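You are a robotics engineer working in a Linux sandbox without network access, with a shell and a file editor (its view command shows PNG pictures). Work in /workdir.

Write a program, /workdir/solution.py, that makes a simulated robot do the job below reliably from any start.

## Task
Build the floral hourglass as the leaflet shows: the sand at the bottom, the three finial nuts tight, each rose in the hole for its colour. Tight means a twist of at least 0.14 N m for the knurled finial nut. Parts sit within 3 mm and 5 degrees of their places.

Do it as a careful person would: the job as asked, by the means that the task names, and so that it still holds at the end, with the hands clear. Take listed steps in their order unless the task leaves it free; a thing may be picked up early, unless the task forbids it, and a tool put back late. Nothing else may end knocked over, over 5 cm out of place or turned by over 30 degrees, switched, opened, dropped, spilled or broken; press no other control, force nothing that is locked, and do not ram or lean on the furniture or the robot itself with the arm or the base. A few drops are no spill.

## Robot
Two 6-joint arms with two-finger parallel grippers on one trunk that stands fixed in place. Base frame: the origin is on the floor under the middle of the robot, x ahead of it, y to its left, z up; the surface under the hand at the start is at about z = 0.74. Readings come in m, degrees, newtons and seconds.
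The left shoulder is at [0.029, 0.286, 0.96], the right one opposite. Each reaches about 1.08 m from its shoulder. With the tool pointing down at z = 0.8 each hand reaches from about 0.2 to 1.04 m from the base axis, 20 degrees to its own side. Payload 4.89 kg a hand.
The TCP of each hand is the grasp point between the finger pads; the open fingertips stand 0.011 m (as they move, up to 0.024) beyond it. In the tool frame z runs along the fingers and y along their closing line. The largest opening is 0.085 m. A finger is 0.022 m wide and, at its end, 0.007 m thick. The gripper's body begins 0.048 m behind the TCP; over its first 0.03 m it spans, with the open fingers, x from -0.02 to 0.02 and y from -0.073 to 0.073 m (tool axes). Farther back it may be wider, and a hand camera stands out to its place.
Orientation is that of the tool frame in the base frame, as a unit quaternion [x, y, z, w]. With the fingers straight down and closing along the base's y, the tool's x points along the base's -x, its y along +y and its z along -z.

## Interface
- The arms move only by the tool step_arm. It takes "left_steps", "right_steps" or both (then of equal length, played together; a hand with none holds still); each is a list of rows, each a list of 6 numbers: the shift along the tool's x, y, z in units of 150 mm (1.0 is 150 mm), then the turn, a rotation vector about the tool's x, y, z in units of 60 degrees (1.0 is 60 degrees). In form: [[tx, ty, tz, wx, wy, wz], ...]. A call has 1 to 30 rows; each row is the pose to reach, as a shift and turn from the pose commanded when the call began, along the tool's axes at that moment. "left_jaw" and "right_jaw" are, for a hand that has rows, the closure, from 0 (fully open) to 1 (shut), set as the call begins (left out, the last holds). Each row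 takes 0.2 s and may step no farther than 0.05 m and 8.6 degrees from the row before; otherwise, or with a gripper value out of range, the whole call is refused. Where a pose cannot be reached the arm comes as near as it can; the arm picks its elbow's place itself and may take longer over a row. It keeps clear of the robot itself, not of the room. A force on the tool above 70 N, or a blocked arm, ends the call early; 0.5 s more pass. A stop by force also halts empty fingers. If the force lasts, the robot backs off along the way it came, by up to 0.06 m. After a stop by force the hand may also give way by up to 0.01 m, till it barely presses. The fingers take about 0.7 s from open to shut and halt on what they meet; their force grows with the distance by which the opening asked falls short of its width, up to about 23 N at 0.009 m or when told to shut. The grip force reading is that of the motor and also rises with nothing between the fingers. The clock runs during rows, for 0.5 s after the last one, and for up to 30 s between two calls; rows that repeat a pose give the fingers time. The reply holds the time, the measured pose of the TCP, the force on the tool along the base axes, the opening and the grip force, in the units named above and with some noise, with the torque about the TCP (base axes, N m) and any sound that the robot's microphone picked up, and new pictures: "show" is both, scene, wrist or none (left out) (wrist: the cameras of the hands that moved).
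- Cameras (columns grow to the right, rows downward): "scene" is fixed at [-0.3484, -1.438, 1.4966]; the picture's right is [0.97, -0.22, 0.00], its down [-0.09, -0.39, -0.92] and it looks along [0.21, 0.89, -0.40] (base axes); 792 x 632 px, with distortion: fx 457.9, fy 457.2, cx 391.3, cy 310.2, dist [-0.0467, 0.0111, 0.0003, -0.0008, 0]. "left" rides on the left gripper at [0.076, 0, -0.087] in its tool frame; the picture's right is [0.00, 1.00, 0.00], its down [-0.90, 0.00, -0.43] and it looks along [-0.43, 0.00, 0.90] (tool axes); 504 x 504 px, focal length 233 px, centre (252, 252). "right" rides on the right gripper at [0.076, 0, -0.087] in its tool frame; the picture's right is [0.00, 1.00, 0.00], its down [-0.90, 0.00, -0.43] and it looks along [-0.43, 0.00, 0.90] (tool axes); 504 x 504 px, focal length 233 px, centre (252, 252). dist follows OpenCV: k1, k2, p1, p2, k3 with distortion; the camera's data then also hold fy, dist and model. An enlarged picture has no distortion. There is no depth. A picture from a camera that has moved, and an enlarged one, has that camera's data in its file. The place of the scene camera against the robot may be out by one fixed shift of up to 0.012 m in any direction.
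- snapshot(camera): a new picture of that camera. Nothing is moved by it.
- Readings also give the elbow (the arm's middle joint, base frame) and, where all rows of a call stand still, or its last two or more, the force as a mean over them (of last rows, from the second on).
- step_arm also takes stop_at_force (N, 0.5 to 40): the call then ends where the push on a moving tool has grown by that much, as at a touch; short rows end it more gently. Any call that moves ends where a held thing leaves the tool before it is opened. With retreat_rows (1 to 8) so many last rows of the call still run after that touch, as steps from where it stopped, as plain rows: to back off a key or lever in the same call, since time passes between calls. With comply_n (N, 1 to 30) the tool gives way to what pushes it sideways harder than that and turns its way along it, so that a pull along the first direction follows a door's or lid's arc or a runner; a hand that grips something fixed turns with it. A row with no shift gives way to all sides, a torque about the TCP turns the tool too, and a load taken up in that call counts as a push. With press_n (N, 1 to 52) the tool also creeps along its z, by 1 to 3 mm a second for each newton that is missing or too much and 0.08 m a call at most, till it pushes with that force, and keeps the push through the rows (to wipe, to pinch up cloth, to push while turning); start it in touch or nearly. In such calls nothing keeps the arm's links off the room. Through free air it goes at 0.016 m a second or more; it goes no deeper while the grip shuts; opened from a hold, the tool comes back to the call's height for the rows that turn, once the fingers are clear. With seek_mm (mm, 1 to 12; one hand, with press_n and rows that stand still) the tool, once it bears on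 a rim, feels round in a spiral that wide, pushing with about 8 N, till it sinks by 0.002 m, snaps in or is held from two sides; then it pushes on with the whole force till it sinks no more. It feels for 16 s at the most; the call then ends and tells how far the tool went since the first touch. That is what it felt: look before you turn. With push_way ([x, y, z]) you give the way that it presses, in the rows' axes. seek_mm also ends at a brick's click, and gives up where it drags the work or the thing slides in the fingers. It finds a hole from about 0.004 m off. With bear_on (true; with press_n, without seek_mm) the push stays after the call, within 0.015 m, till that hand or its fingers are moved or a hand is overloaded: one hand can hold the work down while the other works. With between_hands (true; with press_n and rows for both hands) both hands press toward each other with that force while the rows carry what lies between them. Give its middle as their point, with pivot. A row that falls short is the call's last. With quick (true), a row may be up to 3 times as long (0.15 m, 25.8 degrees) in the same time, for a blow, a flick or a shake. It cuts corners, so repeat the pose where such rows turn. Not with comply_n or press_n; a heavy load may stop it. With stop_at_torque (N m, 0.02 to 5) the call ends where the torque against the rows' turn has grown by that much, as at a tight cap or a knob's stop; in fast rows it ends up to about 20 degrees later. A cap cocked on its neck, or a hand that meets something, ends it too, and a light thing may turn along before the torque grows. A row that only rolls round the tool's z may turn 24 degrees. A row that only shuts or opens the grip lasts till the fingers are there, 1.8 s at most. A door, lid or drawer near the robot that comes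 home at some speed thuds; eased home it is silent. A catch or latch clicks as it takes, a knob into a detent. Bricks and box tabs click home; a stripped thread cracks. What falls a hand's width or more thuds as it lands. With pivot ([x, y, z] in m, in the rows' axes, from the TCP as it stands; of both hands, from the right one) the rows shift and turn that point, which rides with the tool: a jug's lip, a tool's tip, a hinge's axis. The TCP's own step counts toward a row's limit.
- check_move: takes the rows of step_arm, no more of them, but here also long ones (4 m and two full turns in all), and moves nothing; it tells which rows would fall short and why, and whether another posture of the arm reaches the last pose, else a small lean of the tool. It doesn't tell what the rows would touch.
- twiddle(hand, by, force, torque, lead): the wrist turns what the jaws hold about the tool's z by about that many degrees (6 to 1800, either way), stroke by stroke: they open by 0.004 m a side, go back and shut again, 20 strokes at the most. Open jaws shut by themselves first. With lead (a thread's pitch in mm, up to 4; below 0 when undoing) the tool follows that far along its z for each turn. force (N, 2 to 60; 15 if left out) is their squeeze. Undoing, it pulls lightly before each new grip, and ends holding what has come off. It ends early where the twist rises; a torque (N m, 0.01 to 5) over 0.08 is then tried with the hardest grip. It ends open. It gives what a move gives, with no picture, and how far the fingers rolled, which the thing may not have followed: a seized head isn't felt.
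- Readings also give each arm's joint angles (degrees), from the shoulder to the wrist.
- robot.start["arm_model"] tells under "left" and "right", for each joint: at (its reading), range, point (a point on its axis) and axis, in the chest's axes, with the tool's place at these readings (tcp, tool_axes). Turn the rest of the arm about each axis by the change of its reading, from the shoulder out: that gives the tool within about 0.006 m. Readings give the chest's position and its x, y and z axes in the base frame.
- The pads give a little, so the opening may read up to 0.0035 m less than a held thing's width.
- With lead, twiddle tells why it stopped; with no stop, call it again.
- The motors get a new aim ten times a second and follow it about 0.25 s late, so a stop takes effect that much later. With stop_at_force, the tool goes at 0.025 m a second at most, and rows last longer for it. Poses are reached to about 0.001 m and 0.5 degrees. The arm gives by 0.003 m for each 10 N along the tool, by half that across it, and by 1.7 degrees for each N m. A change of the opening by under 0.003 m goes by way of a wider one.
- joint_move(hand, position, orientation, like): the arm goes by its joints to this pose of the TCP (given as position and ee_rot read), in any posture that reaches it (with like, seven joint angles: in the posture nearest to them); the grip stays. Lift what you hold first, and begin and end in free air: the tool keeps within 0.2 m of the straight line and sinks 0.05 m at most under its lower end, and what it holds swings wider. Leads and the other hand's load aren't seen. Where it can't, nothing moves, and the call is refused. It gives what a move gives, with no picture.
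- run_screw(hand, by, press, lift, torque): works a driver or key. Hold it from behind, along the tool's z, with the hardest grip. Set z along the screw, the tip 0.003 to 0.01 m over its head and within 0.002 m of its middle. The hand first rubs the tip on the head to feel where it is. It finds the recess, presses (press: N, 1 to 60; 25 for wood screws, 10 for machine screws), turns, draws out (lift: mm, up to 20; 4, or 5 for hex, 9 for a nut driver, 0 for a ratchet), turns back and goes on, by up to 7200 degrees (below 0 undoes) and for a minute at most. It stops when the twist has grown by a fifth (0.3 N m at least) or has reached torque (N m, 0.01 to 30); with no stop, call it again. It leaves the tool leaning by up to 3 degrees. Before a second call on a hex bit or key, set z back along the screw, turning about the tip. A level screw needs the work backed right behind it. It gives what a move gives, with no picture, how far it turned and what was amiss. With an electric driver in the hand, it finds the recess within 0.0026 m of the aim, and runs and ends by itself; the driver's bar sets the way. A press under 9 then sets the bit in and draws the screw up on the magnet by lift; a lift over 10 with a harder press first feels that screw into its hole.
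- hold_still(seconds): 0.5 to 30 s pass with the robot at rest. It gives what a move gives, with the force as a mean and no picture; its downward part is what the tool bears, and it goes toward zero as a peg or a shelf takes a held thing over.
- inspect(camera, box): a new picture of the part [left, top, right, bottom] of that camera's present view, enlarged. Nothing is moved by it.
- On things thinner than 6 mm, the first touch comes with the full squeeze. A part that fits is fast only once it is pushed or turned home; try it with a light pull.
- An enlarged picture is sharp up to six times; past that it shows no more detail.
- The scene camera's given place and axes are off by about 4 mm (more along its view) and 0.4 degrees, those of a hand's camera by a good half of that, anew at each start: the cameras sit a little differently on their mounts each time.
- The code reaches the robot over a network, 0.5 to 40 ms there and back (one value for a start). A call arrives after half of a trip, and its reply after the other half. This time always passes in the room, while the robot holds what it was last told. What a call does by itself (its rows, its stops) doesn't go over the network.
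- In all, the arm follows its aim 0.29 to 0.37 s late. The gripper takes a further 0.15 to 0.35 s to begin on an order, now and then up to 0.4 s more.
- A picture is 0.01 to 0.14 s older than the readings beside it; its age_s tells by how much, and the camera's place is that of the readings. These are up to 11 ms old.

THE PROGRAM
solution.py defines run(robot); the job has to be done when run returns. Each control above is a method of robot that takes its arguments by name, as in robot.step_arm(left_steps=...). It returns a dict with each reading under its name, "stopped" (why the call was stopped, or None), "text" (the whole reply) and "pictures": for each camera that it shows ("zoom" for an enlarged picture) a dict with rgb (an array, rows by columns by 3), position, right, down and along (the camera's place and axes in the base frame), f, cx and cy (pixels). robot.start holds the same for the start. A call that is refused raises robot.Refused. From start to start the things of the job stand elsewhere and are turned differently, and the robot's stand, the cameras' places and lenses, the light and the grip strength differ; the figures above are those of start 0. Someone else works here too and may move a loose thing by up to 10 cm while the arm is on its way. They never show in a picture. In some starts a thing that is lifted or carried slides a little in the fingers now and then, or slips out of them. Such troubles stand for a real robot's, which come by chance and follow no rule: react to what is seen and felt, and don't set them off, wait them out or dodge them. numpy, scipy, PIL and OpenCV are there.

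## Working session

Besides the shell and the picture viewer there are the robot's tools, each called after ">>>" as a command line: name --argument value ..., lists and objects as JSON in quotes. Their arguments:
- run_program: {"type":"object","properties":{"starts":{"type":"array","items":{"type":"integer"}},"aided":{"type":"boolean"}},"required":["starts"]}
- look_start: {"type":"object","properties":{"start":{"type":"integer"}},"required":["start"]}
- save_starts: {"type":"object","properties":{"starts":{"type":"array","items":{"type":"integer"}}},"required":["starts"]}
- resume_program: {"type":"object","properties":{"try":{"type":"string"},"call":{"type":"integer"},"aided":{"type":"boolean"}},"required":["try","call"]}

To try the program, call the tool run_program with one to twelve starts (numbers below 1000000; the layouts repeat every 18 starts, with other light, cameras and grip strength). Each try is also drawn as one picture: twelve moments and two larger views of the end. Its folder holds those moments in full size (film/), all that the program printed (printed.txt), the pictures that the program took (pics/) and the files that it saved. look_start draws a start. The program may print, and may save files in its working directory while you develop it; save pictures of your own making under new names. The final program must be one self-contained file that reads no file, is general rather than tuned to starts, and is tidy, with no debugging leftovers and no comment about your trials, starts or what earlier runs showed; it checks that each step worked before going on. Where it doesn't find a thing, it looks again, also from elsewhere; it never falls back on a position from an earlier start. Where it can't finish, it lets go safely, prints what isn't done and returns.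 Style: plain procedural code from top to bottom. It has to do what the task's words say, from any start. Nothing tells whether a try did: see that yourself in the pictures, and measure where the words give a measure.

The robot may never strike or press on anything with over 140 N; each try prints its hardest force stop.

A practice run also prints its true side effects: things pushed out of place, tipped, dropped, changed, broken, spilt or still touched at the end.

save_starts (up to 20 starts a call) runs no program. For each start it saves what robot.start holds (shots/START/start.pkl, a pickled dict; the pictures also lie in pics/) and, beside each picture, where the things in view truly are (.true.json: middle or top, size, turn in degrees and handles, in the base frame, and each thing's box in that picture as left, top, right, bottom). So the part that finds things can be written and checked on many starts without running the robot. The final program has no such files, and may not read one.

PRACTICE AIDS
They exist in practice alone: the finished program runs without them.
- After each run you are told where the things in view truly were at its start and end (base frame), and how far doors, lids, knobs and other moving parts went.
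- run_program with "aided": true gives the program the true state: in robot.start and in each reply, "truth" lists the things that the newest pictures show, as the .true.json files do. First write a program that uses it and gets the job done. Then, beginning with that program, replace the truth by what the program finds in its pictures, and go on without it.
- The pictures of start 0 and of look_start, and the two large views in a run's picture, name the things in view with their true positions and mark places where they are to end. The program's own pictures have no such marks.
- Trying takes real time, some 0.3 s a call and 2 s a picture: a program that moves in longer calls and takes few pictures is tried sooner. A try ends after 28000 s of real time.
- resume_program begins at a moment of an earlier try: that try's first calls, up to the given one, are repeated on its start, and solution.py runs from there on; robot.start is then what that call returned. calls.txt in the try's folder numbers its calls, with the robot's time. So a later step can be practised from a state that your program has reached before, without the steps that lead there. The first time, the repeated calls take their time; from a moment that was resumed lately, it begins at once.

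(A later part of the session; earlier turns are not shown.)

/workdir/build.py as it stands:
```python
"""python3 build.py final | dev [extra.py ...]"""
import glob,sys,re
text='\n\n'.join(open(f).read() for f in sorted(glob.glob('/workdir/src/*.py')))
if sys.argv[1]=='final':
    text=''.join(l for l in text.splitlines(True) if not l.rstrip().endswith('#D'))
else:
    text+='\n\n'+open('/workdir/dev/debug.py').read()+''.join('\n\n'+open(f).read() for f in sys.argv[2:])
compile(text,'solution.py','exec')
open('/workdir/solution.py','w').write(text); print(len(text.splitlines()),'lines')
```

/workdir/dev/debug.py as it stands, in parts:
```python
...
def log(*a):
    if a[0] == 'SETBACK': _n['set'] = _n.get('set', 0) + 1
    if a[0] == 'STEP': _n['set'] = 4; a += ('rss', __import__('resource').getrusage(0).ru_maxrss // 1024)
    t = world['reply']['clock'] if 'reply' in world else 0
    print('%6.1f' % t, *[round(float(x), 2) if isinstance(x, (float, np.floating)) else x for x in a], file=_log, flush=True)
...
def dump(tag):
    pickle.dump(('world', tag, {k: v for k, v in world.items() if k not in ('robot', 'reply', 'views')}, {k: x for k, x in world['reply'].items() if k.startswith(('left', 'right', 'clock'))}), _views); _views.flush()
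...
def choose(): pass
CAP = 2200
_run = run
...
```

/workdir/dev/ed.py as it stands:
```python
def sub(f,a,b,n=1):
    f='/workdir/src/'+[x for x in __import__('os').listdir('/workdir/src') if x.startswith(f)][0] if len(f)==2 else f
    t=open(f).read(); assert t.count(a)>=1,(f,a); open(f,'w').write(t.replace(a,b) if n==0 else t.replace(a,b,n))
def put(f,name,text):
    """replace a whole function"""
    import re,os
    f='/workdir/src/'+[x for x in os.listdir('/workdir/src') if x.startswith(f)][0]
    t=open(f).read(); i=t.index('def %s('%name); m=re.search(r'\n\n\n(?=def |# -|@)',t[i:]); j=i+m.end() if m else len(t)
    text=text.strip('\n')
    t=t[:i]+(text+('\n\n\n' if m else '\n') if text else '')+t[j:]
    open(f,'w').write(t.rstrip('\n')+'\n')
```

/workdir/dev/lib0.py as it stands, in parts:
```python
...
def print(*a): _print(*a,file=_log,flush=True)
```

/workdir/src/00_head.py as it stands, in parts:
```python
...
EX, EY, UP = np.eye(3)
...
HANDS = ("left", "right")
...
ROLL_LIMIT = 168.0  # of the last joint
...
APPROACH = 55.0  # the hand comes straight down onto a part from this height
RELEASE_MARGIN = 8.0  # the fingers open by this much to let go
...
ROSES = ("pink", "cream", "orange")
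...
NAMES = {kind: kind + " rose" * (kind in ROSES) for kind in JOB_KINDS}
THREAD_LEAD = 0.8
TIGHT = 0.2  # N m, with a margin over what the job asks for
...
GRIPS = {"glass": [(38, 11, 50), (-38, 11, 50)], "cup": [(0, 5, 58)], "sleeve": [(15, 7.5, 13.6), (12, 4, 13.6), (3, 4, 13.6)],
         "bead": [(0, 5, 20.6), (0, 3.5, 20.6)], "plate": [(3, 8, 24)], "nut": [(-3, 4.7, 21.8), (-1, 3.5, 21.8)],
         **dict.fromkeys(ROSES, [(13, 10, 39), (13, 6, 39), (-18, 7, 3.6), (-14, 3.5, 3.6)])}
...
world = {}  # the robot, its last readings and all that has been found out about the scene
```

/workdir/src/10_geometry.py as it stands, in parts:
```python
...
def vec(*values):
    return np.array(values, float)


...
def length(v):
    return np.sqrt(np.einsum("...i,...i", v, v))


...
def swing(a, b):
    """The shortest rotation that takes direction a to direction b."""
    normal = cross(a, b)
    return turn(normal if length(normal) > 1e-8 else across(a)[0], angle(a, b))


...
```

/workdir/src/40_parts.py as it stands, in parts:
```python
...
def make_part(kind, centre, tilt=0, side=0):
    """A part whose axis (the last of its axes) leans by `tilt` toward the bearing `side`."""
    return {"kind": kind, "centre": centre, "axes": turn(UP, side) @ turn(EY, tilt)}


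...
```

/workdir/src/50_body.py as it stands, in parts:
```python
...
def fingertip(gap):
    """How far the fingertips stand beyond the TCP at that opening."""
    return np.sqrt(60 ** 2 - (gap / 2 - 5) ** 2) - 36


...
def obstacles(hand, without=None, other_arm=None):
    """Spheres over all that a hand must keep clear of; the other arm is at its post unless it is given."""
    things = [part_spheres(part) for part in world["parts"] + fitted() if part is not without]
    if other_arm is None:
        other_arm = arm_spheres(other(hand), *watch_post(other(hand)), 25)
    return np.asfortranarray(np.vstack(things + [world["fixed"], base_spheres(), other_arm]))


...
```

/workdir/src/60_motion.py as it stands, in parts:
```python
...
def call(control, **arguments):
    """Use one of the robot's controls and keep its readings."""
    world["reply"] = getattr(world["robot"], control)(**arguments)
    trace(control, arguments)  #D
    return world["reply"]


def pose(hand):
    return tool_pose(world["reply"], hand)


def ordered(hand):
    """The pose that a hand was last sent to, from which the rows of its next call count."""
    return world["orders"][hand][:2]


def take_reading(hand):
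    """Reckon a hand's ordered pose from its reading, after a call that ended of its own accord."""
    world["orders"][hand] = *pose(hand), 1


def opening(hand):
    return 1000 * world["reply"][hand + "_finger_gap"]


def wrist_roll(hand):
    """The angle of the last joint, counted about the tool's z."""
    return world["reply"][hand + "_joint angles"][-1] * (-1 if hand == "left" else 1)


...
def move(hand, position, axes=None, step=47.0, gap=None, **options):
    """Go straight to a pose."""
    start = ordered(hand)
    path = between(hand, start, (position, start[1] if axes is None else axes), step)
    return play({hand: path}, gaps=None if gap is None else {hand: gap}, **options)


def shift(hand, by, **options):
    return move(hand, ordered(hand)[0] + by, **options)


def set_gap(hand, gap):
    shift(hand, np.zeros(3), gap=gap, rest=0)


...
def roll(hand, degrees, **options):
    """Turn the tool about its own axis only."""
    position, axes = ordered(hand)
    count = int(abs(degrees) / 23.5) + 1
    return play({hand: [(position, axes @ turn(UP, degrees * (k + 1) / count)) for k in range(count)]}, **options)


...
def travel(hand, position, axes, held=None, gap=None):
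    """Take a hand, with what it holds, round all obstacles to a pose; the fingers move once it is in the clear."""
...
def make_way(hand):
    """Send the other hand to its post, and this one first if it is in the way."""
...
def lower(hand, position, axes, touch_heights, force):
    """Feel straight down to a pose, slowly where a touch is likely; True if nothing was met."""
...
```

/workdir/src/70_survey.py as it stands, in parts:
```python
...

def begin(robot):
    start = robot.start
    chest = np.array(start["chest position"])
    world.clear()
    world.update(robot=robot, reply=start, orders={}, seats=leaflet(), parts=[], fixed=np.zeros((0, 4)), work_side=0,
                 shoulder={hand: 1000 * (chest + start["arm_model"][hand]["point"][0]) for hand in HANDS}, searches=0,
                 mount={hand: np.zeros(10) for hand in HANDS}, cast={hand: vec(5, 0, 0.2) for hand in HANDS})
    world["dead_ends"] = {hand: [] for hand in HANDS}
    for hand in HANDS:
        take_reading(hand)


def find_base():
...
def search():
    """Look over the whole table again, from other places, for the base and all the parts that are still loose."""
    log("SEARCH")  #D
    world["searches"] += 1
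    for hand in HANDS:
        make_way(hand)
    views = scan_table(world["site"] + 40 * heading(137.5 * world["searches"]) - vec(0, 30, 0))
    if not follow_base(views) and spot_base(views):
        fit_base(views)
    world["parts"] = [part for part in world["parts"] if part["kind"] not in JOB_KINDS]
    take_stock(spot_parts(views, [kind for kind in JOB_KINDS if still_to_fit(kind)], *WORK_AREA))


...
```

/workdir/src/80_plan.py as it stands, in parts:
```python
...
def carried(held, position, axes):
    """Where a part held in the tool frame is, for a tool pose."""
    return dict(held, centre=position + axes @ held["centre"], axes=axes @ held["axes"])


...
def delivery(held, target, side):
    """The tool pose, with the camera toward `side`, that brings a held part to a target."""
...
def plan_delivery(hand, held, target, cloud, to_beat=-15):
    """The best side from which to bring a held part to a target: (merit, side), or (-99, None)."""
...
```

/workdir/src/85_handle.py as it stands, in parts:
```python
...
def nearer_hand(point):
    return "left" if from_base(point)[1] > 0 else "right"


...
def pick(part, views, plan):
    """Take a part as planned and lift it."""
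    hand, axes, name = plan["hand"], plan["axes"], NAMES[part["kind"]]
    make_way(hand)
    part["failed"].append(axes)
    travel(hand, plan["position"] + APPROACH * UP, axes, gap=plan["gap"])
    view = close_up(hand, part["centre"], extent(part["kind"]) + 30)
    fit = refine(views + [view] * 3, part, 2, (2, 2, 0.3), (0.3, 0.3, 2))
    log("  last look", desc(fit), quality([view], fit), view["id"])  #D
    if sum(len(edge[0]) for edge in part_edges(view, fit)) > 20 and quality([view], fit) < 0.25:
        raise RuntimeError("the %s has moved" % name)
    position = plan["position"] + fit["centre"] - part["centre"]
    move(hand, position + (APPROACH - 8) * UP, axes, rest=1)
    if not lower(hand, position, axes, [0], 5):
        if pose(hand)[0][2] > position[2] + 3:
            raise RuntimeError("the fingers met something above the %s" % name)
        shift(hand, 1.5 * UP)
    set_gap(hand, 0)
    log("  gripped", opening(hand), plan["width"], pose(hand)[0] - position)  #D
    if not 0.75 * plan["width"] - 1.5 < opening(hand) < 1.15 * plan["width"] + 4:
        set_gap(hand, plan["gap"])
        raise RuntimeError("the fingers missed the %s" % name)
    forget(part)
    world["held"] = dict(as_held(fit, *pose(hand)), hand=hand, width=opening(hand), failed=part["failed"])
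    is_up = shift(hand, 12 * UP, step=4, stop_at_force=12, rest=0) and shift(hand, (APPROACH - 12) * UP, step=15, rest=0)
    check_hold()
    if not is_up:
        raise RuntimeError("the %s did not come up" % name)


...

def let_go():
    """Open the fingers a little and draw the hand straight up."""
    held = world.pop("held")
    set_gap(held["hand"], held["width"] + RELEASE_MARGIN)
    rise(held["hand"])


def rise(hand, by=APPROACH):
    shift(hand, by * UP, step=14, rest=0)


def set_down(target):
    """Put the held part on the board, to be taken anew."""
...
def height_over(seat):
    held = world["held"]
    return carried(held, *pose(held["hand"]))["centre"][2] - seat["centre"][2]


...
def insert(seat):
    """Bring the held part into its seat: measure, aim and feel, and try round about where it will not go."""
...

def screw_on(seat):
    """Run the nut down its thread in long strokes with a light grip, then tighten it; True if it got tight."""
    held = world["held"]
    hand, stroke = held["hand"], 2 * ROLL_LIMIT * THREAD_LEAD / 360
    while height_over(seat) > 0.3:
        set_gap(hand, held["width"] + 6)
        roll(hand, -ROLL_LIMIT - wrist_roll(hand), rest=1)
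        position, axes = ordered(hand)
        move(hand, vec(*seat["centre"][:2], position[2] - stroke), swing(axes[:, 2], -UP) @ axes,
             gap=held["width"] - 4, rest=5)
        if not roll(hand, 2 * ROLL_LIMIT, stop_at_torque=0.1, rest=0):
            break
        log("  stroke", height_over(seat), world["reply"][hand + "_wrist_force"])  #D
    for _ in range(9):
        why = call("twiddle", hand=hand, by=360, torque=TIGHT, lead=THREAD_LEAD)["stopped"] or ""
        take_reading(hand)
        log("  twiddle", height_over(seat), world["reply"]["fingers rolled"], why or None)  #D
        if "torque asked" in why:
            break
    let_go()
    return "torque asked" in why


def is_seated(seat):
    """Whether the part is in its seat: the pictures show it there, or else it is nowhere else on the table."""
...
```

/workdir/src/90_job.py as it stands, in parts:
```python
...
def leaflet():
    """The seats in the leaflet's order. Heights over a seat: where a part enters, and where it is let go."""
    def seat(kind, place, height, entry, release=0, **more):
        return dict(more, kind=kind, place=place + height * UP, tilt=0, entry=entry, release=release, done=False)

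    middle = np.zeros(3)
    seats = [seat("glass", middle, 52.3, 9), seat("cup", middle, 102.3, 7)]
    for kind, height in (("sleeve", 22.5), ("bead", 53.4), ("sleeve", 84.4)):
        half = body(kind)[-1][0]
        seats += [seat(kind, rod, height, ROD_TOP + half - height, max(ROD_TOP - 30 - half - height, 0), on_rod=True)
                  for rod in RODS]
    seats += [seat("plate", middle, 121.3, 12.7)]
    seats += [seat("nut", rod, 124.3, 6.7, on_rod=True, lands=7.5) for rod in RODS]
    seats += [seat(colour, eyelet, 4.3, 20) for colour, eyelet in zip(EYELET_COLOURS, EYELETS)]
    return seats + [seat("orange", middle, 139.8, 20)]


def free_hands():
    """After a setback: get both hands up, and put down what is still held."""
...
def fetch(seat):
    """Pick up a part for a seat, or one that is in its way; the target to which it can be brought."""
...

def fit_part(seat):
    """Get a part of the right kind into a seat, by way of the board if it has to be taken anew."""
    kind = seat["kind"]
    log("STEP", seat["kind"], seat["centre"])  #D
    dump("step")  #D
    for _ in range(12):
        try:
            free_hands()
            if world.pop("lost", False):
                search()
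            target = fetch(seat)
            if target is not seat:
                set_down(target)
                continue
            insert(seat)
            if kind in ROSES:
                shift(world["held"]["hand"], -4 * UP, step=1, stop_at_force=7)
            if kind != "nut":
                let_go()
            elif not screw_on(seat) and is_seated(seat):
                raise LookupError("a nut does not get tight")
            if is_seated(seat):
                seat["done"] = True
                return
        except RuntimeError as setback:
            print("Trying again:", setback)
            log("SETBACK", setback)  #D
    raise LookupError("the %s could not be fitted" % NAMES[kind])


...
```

```bash
cd /workdir && cat > /tmp/e.py <<'E'
exec(open('/workdir/dev/ed.py').read())
put('85','check_hold','''
def end_hold():
    held = world.pop("held")
    world["left_at"] = carried(held, *pose(held["hand"]))["centre"]


def check_hold():
    held = world["held"]
    if opening(held["hand"]) < min(1.5, held["width"] / 2):
        end_hold()
        world["lost"] = True
        raise RuntimeError("the %s slipped out" % NAMES[held["kind"]])
''')
put('85','let_go','''
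def let_go():
    """Open the fingers a little and draw the hand straight up."""
    held = world["held"]
    end_hold()
    set_gap(held["hand"], held["width"] + RELEASE_MARGIN)
    rise(held["hand"])
''')
put('85','screw_on','''
def run_down(seat):
    """Run the nut down its thread in long strokes with a light grip."""
    held = world["held"]
    hand, stroke = held["hand"], 2 * ROLL_LIMIT * THREAD_LEAD / 360
    while height_over(seat) > 0.3:
        set_gap(hand, held["width"] + 6)
        roll(hand, -ROLL_LIMIT - wrist_roll(hand), rest=1)
        position, axes = ordered(hand)
        move(hand, vec(*seat["centre"][:2], position[2] - stroke), swing(axes[:, 2], -UP) @ axes,
             gap=held["width"] - 4, rest=5)
        if not roll(hand, 2 * ROLL_LIMIT, stop_at_torque=0.1, rest=0):
            break
        log("  stroke", height_over(seat), world["reply"][hand + "_wrist_force"])  #D


def tighten(seat):
    """Turn the nut between the fingers until the wrist feels the twist, and let go."""
    hand = world["held"]["hand"]
    while not seat["tight"] and height_over(seat) > -3:
        why = call("twiddle", hand=hand, by=360, torque=TIGHT, lead=THREAD_LEAD)["stopped"] or ""
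        take_reading(hand)
        log("  twiddle", height_over(seat), world["reply"]["fingers rolled"], why or None)  #D
        seat.update(tight="torque asked" in why and height_over(seat) < seat["slack"], turns=seat["turns"] + 1)
    let_go()
''')
put('85','tighten','''
def tighten(seat):
    """Turn the nut between the fingers until the wrist feels the twist, and let go."""
    hand = world["held"]["hand"]
    for _ in range(7):
        why = call("twiddle", hand=hand, by=360, torque=TIGHT, lead=THREAD_LEAD)["stopped"] or ""
        take_reading(hand)
        log("  twiddle", height_over(seat), world["reply"]["fingers rolled"], why or None)  #D
        seat["loose"] = "torque asked" not in why
        if not seat["loose"] or height_over(seat) < -2.5:
            break
    let_go()


def reach_nut(seat):
    """Put a hand's fingers round a nut that already sits on its rod."""
    hand, (place, depth, width) = nearer_hand(seat["centre"]), GRIPS["nut"][0]
    make_way(hand)
    held = dict(make_part("nut", (fingertip(width) - depth + place) * UP, 180), hand=hand, width=width)
    side = plan_delivery(hand, held, seat, obstacles(hand))[1]
    if side is None:
        raise LookupError("there is no room to turn a loose nut")
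    position, axes = delivery(held, seat, side)
    travel(hand, position + APPROACH * UP, axes, gap=width + 16)
    if not lower(hand, position + 2.5 * UP, axes, [0], 5):
        raise RuntimeError("the fingers met something above the nut")
    world["held"] = held
''')
sub('90','lands=7.5','lands=7.5, loose=True')
put('90','fit_part','''
def bring_part(seat):
    """Move a part one step on: into its seat, or onto the board if it has to be taken anew."""
    if world.pop("lost", False):
        search()
    target = fetch(seat)
    if target is not seat:
        set_down(target)
        return
    insert(seat)
    if seat["kind"] == "nut":
        run_down(seat)
        tighten(seat)
        return
    if seat["kind"] in ROSES:
        shift(world["held"]["hand"], -4 * UP, step=1, stop_at_force=7)
    let_go()


def fill(seat):
    """Go on until a part of the right kind is seen in the seat, and is tight if it is a nut."""
    log("STEP", seat["kind"], seat["centre"])  #D
    dump("step")  #D
    world["left_at"] = None
    for _ in range(16):
        try:
            free_hands()
            is_over_seat = world["left_at"] is not None and length((world["left_at"] - seat["centre"])[:2]) < 10
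            if not (is_over_seat and is_seated(seat)):
                world["left_at"] = None
                bring_part(seat)
            elif seat.get("loose"):
                reach_nut(seat)
                tighten(seat)
            else:
                seat["done"] = True
                return
        except RuntimeError as setback:
            print("Trying again:", setback)
            log("SETBACK", setback)  #D
    raise LookupError("the %s could not be fitted" % NAMES[seat["kind"]])
''')
sub('90','fit_part(seat)','fill(seat)')
sub('70','''    world["searches"] += 1
''','''    world.update(searches=world["searches"] + 1, lost=False)
''')
sub('90','if world.pop("lost", False):','if world["lost"]:')
put('70','begin','''
def begin(robot):
    start = robot.start
    chest = np.array(start["chest position"])
    world.clear()
    world.update(robot=robot, reply=start, seats=leaflet(), parts=[], fixed=np.zeros((0, 4)), work_side=0,
                 searches=0, lost=False, orders={}, shoulder={}, mount={}, cast={}, dead_ends={})
    for hand in HANDS:
        world["shoulder"][hand] = 1000 * (chest + start["arm_model"][hand]["point"][0])
        world["mount"][hand], world["cast"][hand], world["dead_ends"][hand] = np.zeros(10), vec(5, 0, 0.2), []
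        take_reading(hand)
''')
E
python3 /tmp/e.py; grep -n "lost" src/*.py | cut -c1-140; python3 dev/sum.py 016_start16 016_start2 | cut -c1-200
```

```text
src/20_pictures.py:82:            lost = np.float32(0.18) * view["red_clipped"]
src/20_pictures.py:83:            value = np.maximum(value, COLOURS[colour](light, magenta + lost, warmth + lost))
src/70_survey.py:8:                 searches=0, lost=False, orders={}, shoulder={}, mount={}, cast={}, dead_ends={})
src/70_survey.py:96:    world.update(searches=world["searches"] + 1, lost=False)
src/85_handle.py:50:        world["lost"] = True
src/85_handle.py:96:        world["lost"] = True
src/85_handle.py:239:            world["lost"] = True
src/90_job.py:51:    if world["lost"]:
== 016_start16
  53 glass [t0 .81 l-1] h89 b9 . F0 s76 
 118 cup [t0 .89 r-1] h68 b9 . F-1 s88 
 150 sleev [t0 .90 r-1] h776 b9 . . s80 
 188 sleev [t0 .88 l-1] h876 b9 F121 h876 b9 F121 F121 F121 . . s68 
 274 sleev [t0 .89 l-1] h877 b9 F121 h677 b9 F120 F121(2,-2) F122 F121 F120(2,-2) F66 . s75 
 368 bead [t0 .85 l-1] h888 b9 . . s08 
 405 bead [t0 .90 l-1] h878 b9 . . s67 
 446 bead [t0 .90 r-4] h002 b9 F77 h002 b9 F77 F76 F76 F77 h002 b9 F76 . . s40 SEAR: b8 
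 572 sleev [t0 .89 l-1] h885 b9 . F17(-2,0) F1 s58 
 632 sleev [t0 .89 l-1] h683 b9 . F1 s57 
 673 sleev [t90 .72 l-14S] [t0 .88 l-1] h777 b9 F59 h687 b9 F60(2,-0) F30(6,0) F0 s68 
 768 plate [t0 .90 l-1] h76 b9 F15 h76 b9 . F-0 s77 
 812 nut [t0 .84 r-2] h558 b9 F5 th4.55/3/3/2/1/0 tw-0.1:8! s77 
 936 nut [t0 .90 r-2] h878 b9 F5 th6.01/3/2/2/1/1 tw0.1:13! s87 
1054 nut [t0 .84 r-3] h767 b9 F5 th6.21/3/2/1/1/0 tw-0.1:161! s87 
1185 pink [t65 .91 r-3] h688 b9 . F0 s88 
1231 cream [t65 .89 r-5] h777 b9 . F0 s78 
1276 cream [t65 .91 r-11S] [t65 .89 r-3] h868 b9 . F0 s16 
1348 pink [t63 .81 r-5] h988 b9 . F0 s88 
1390 orang [t62 .85 r-4] h778 b9 . F-0 s88 F1@921 end 1439.0       e [ 1.7
== 016_start2
  52 glass [t42 .86 l-8S] [t0 .87 l-1] h88 b9 . F-0 s87 
 140 cup [t0 .91 r-1] h78 b9 . F-1 s78 
 173 sleev [t0 .87 l-1] h886 b9 . F112 F63(6,-1) . s08 
 220 sleev [t0 .90 l-1] h784 b9 . . s77 
 260 sleev [t0 .87 l-1] h887 b9 F121 h786 b9 . F79(-4,4) . s65 
 330 bead [t0 .92 l-2] h788 b9 . . s07 
 366 bead [t0 .90 l-1] h780 b9 . . s76 
 405 bead [t0 .87 l-2] h84 b9 F77 h82 b9 F77 F77 F77 F77 h85 b9 F76 F77 . F67(3,3) F67 . s75 
 519 sleev [t0 .87 l-1] h775 b9 . F-0 s57 
 560 sleev [t0 .89 l-1] h886 b9 . F-0 s48 
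 596 sleev [t0 .84 l-1] h687 b9 F58 h786 b9 . F-1 s58 
 656 plate [t0 .92 l-1] h77 b9 . F8 F9 F9(-2,1) F2 s77 
 698 nut [t0 .92 r-2] h779 b9(0.1,-0.7,-0.0) F5 th5.98/4/3/3/1/-0 tw-0.1:219! s87 
 844 nut [t0 .87 r-6] h758 b9 F6 th3.34/4/4/2/2/2 tw1.0:16! s77 F6@609
 970 nut [t95 .70 r-13S] [t0 .92 r-3] h766 b9 F5 th2.78/4/3/3/2/1 tw0.8:8! s77 
1124 pink [t67 .86 r-8S] [t64 .85 r-4] h886 b9(0.3,-0.5,0.1) . F1 s87 
1191 cream [t75 .89 r-4] h777 b9 . F0 s88 
1241 cream [t65 .78 r-5] h896 b9 . F1 s25 
1285 pink [t65 .90 r-11S] [t65 .88 r-3] h958 b9(0.2,-0.3,0.2) . F1 s98 
1358 orang [t180 .81 r-13S] [t64 .90 r-2] h858 b9(0.3,-0.3,0.2) . F0 s88 F1@856 end 1435.6       e [ 4. 
```

```bash
cd /workdir && sed -i 's/^CAP = 2200/CAP = 2600/' dev/debug.py && cat dev/dry.py | head -20 && python3 build.py dev && python3 -m pyflakes solution.py 2>&1 | head
```

```text
"""kinematic dry run of the planner"""
exec(open('/workdir/dev/load.py').read())
import os
VERB=os.environ.get('V')
def log(*a):
    if VERB or a[0]=='NO ROUTE': print(*a)
    if a[0]=='    route' and (a[2]<20 or a[1]>4): out.append('%s route%d/%d'%(kind,a[2],a[1]))
    if a[0]=='  ASIDE': out.append('ASIDE %s %s'%a[1:])
    if a[0]=='  plan' and (a[2]<-5): out.append('%s %s m%.1f %s lean%.0f %s'%(kind,a[1][0],a[2],str(a[3]).replace('np.float64','').replace(' ',''),a[5],'D' if a[6]=='direct' else 'S%d'%a[6]['tilt']))
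def dump(*a): pass
ROWS=[0]
def setpose(h,p,R,gap=None):
    r=world['reply']; r[h+'_position']=(p-world['mount'][h][7:])/1000; r[h+'_ee_rot']=Rotation.from_matrix(R).as_quat()
    a=posture(h,p,R,12); r[h+'_joint angles']=[a[0] if a else 0]; world['orders'][h]=(p,R,1)
    if gap is not None: r[h+'_finger_gap']=gap/1000
def play(paths,rest=2,gaps=None,**o):
    for h,p in paths.items(): setpose(h,*p[-1],(gaps or {}).get(h)); ROWS[0]+=len(p)+rest+2.5
    return True
def close_up(*a): return {}
held_view=lambda c:0; measure_held=lambda v:0
1975 lines
python3.13: No module named pyflakes
```

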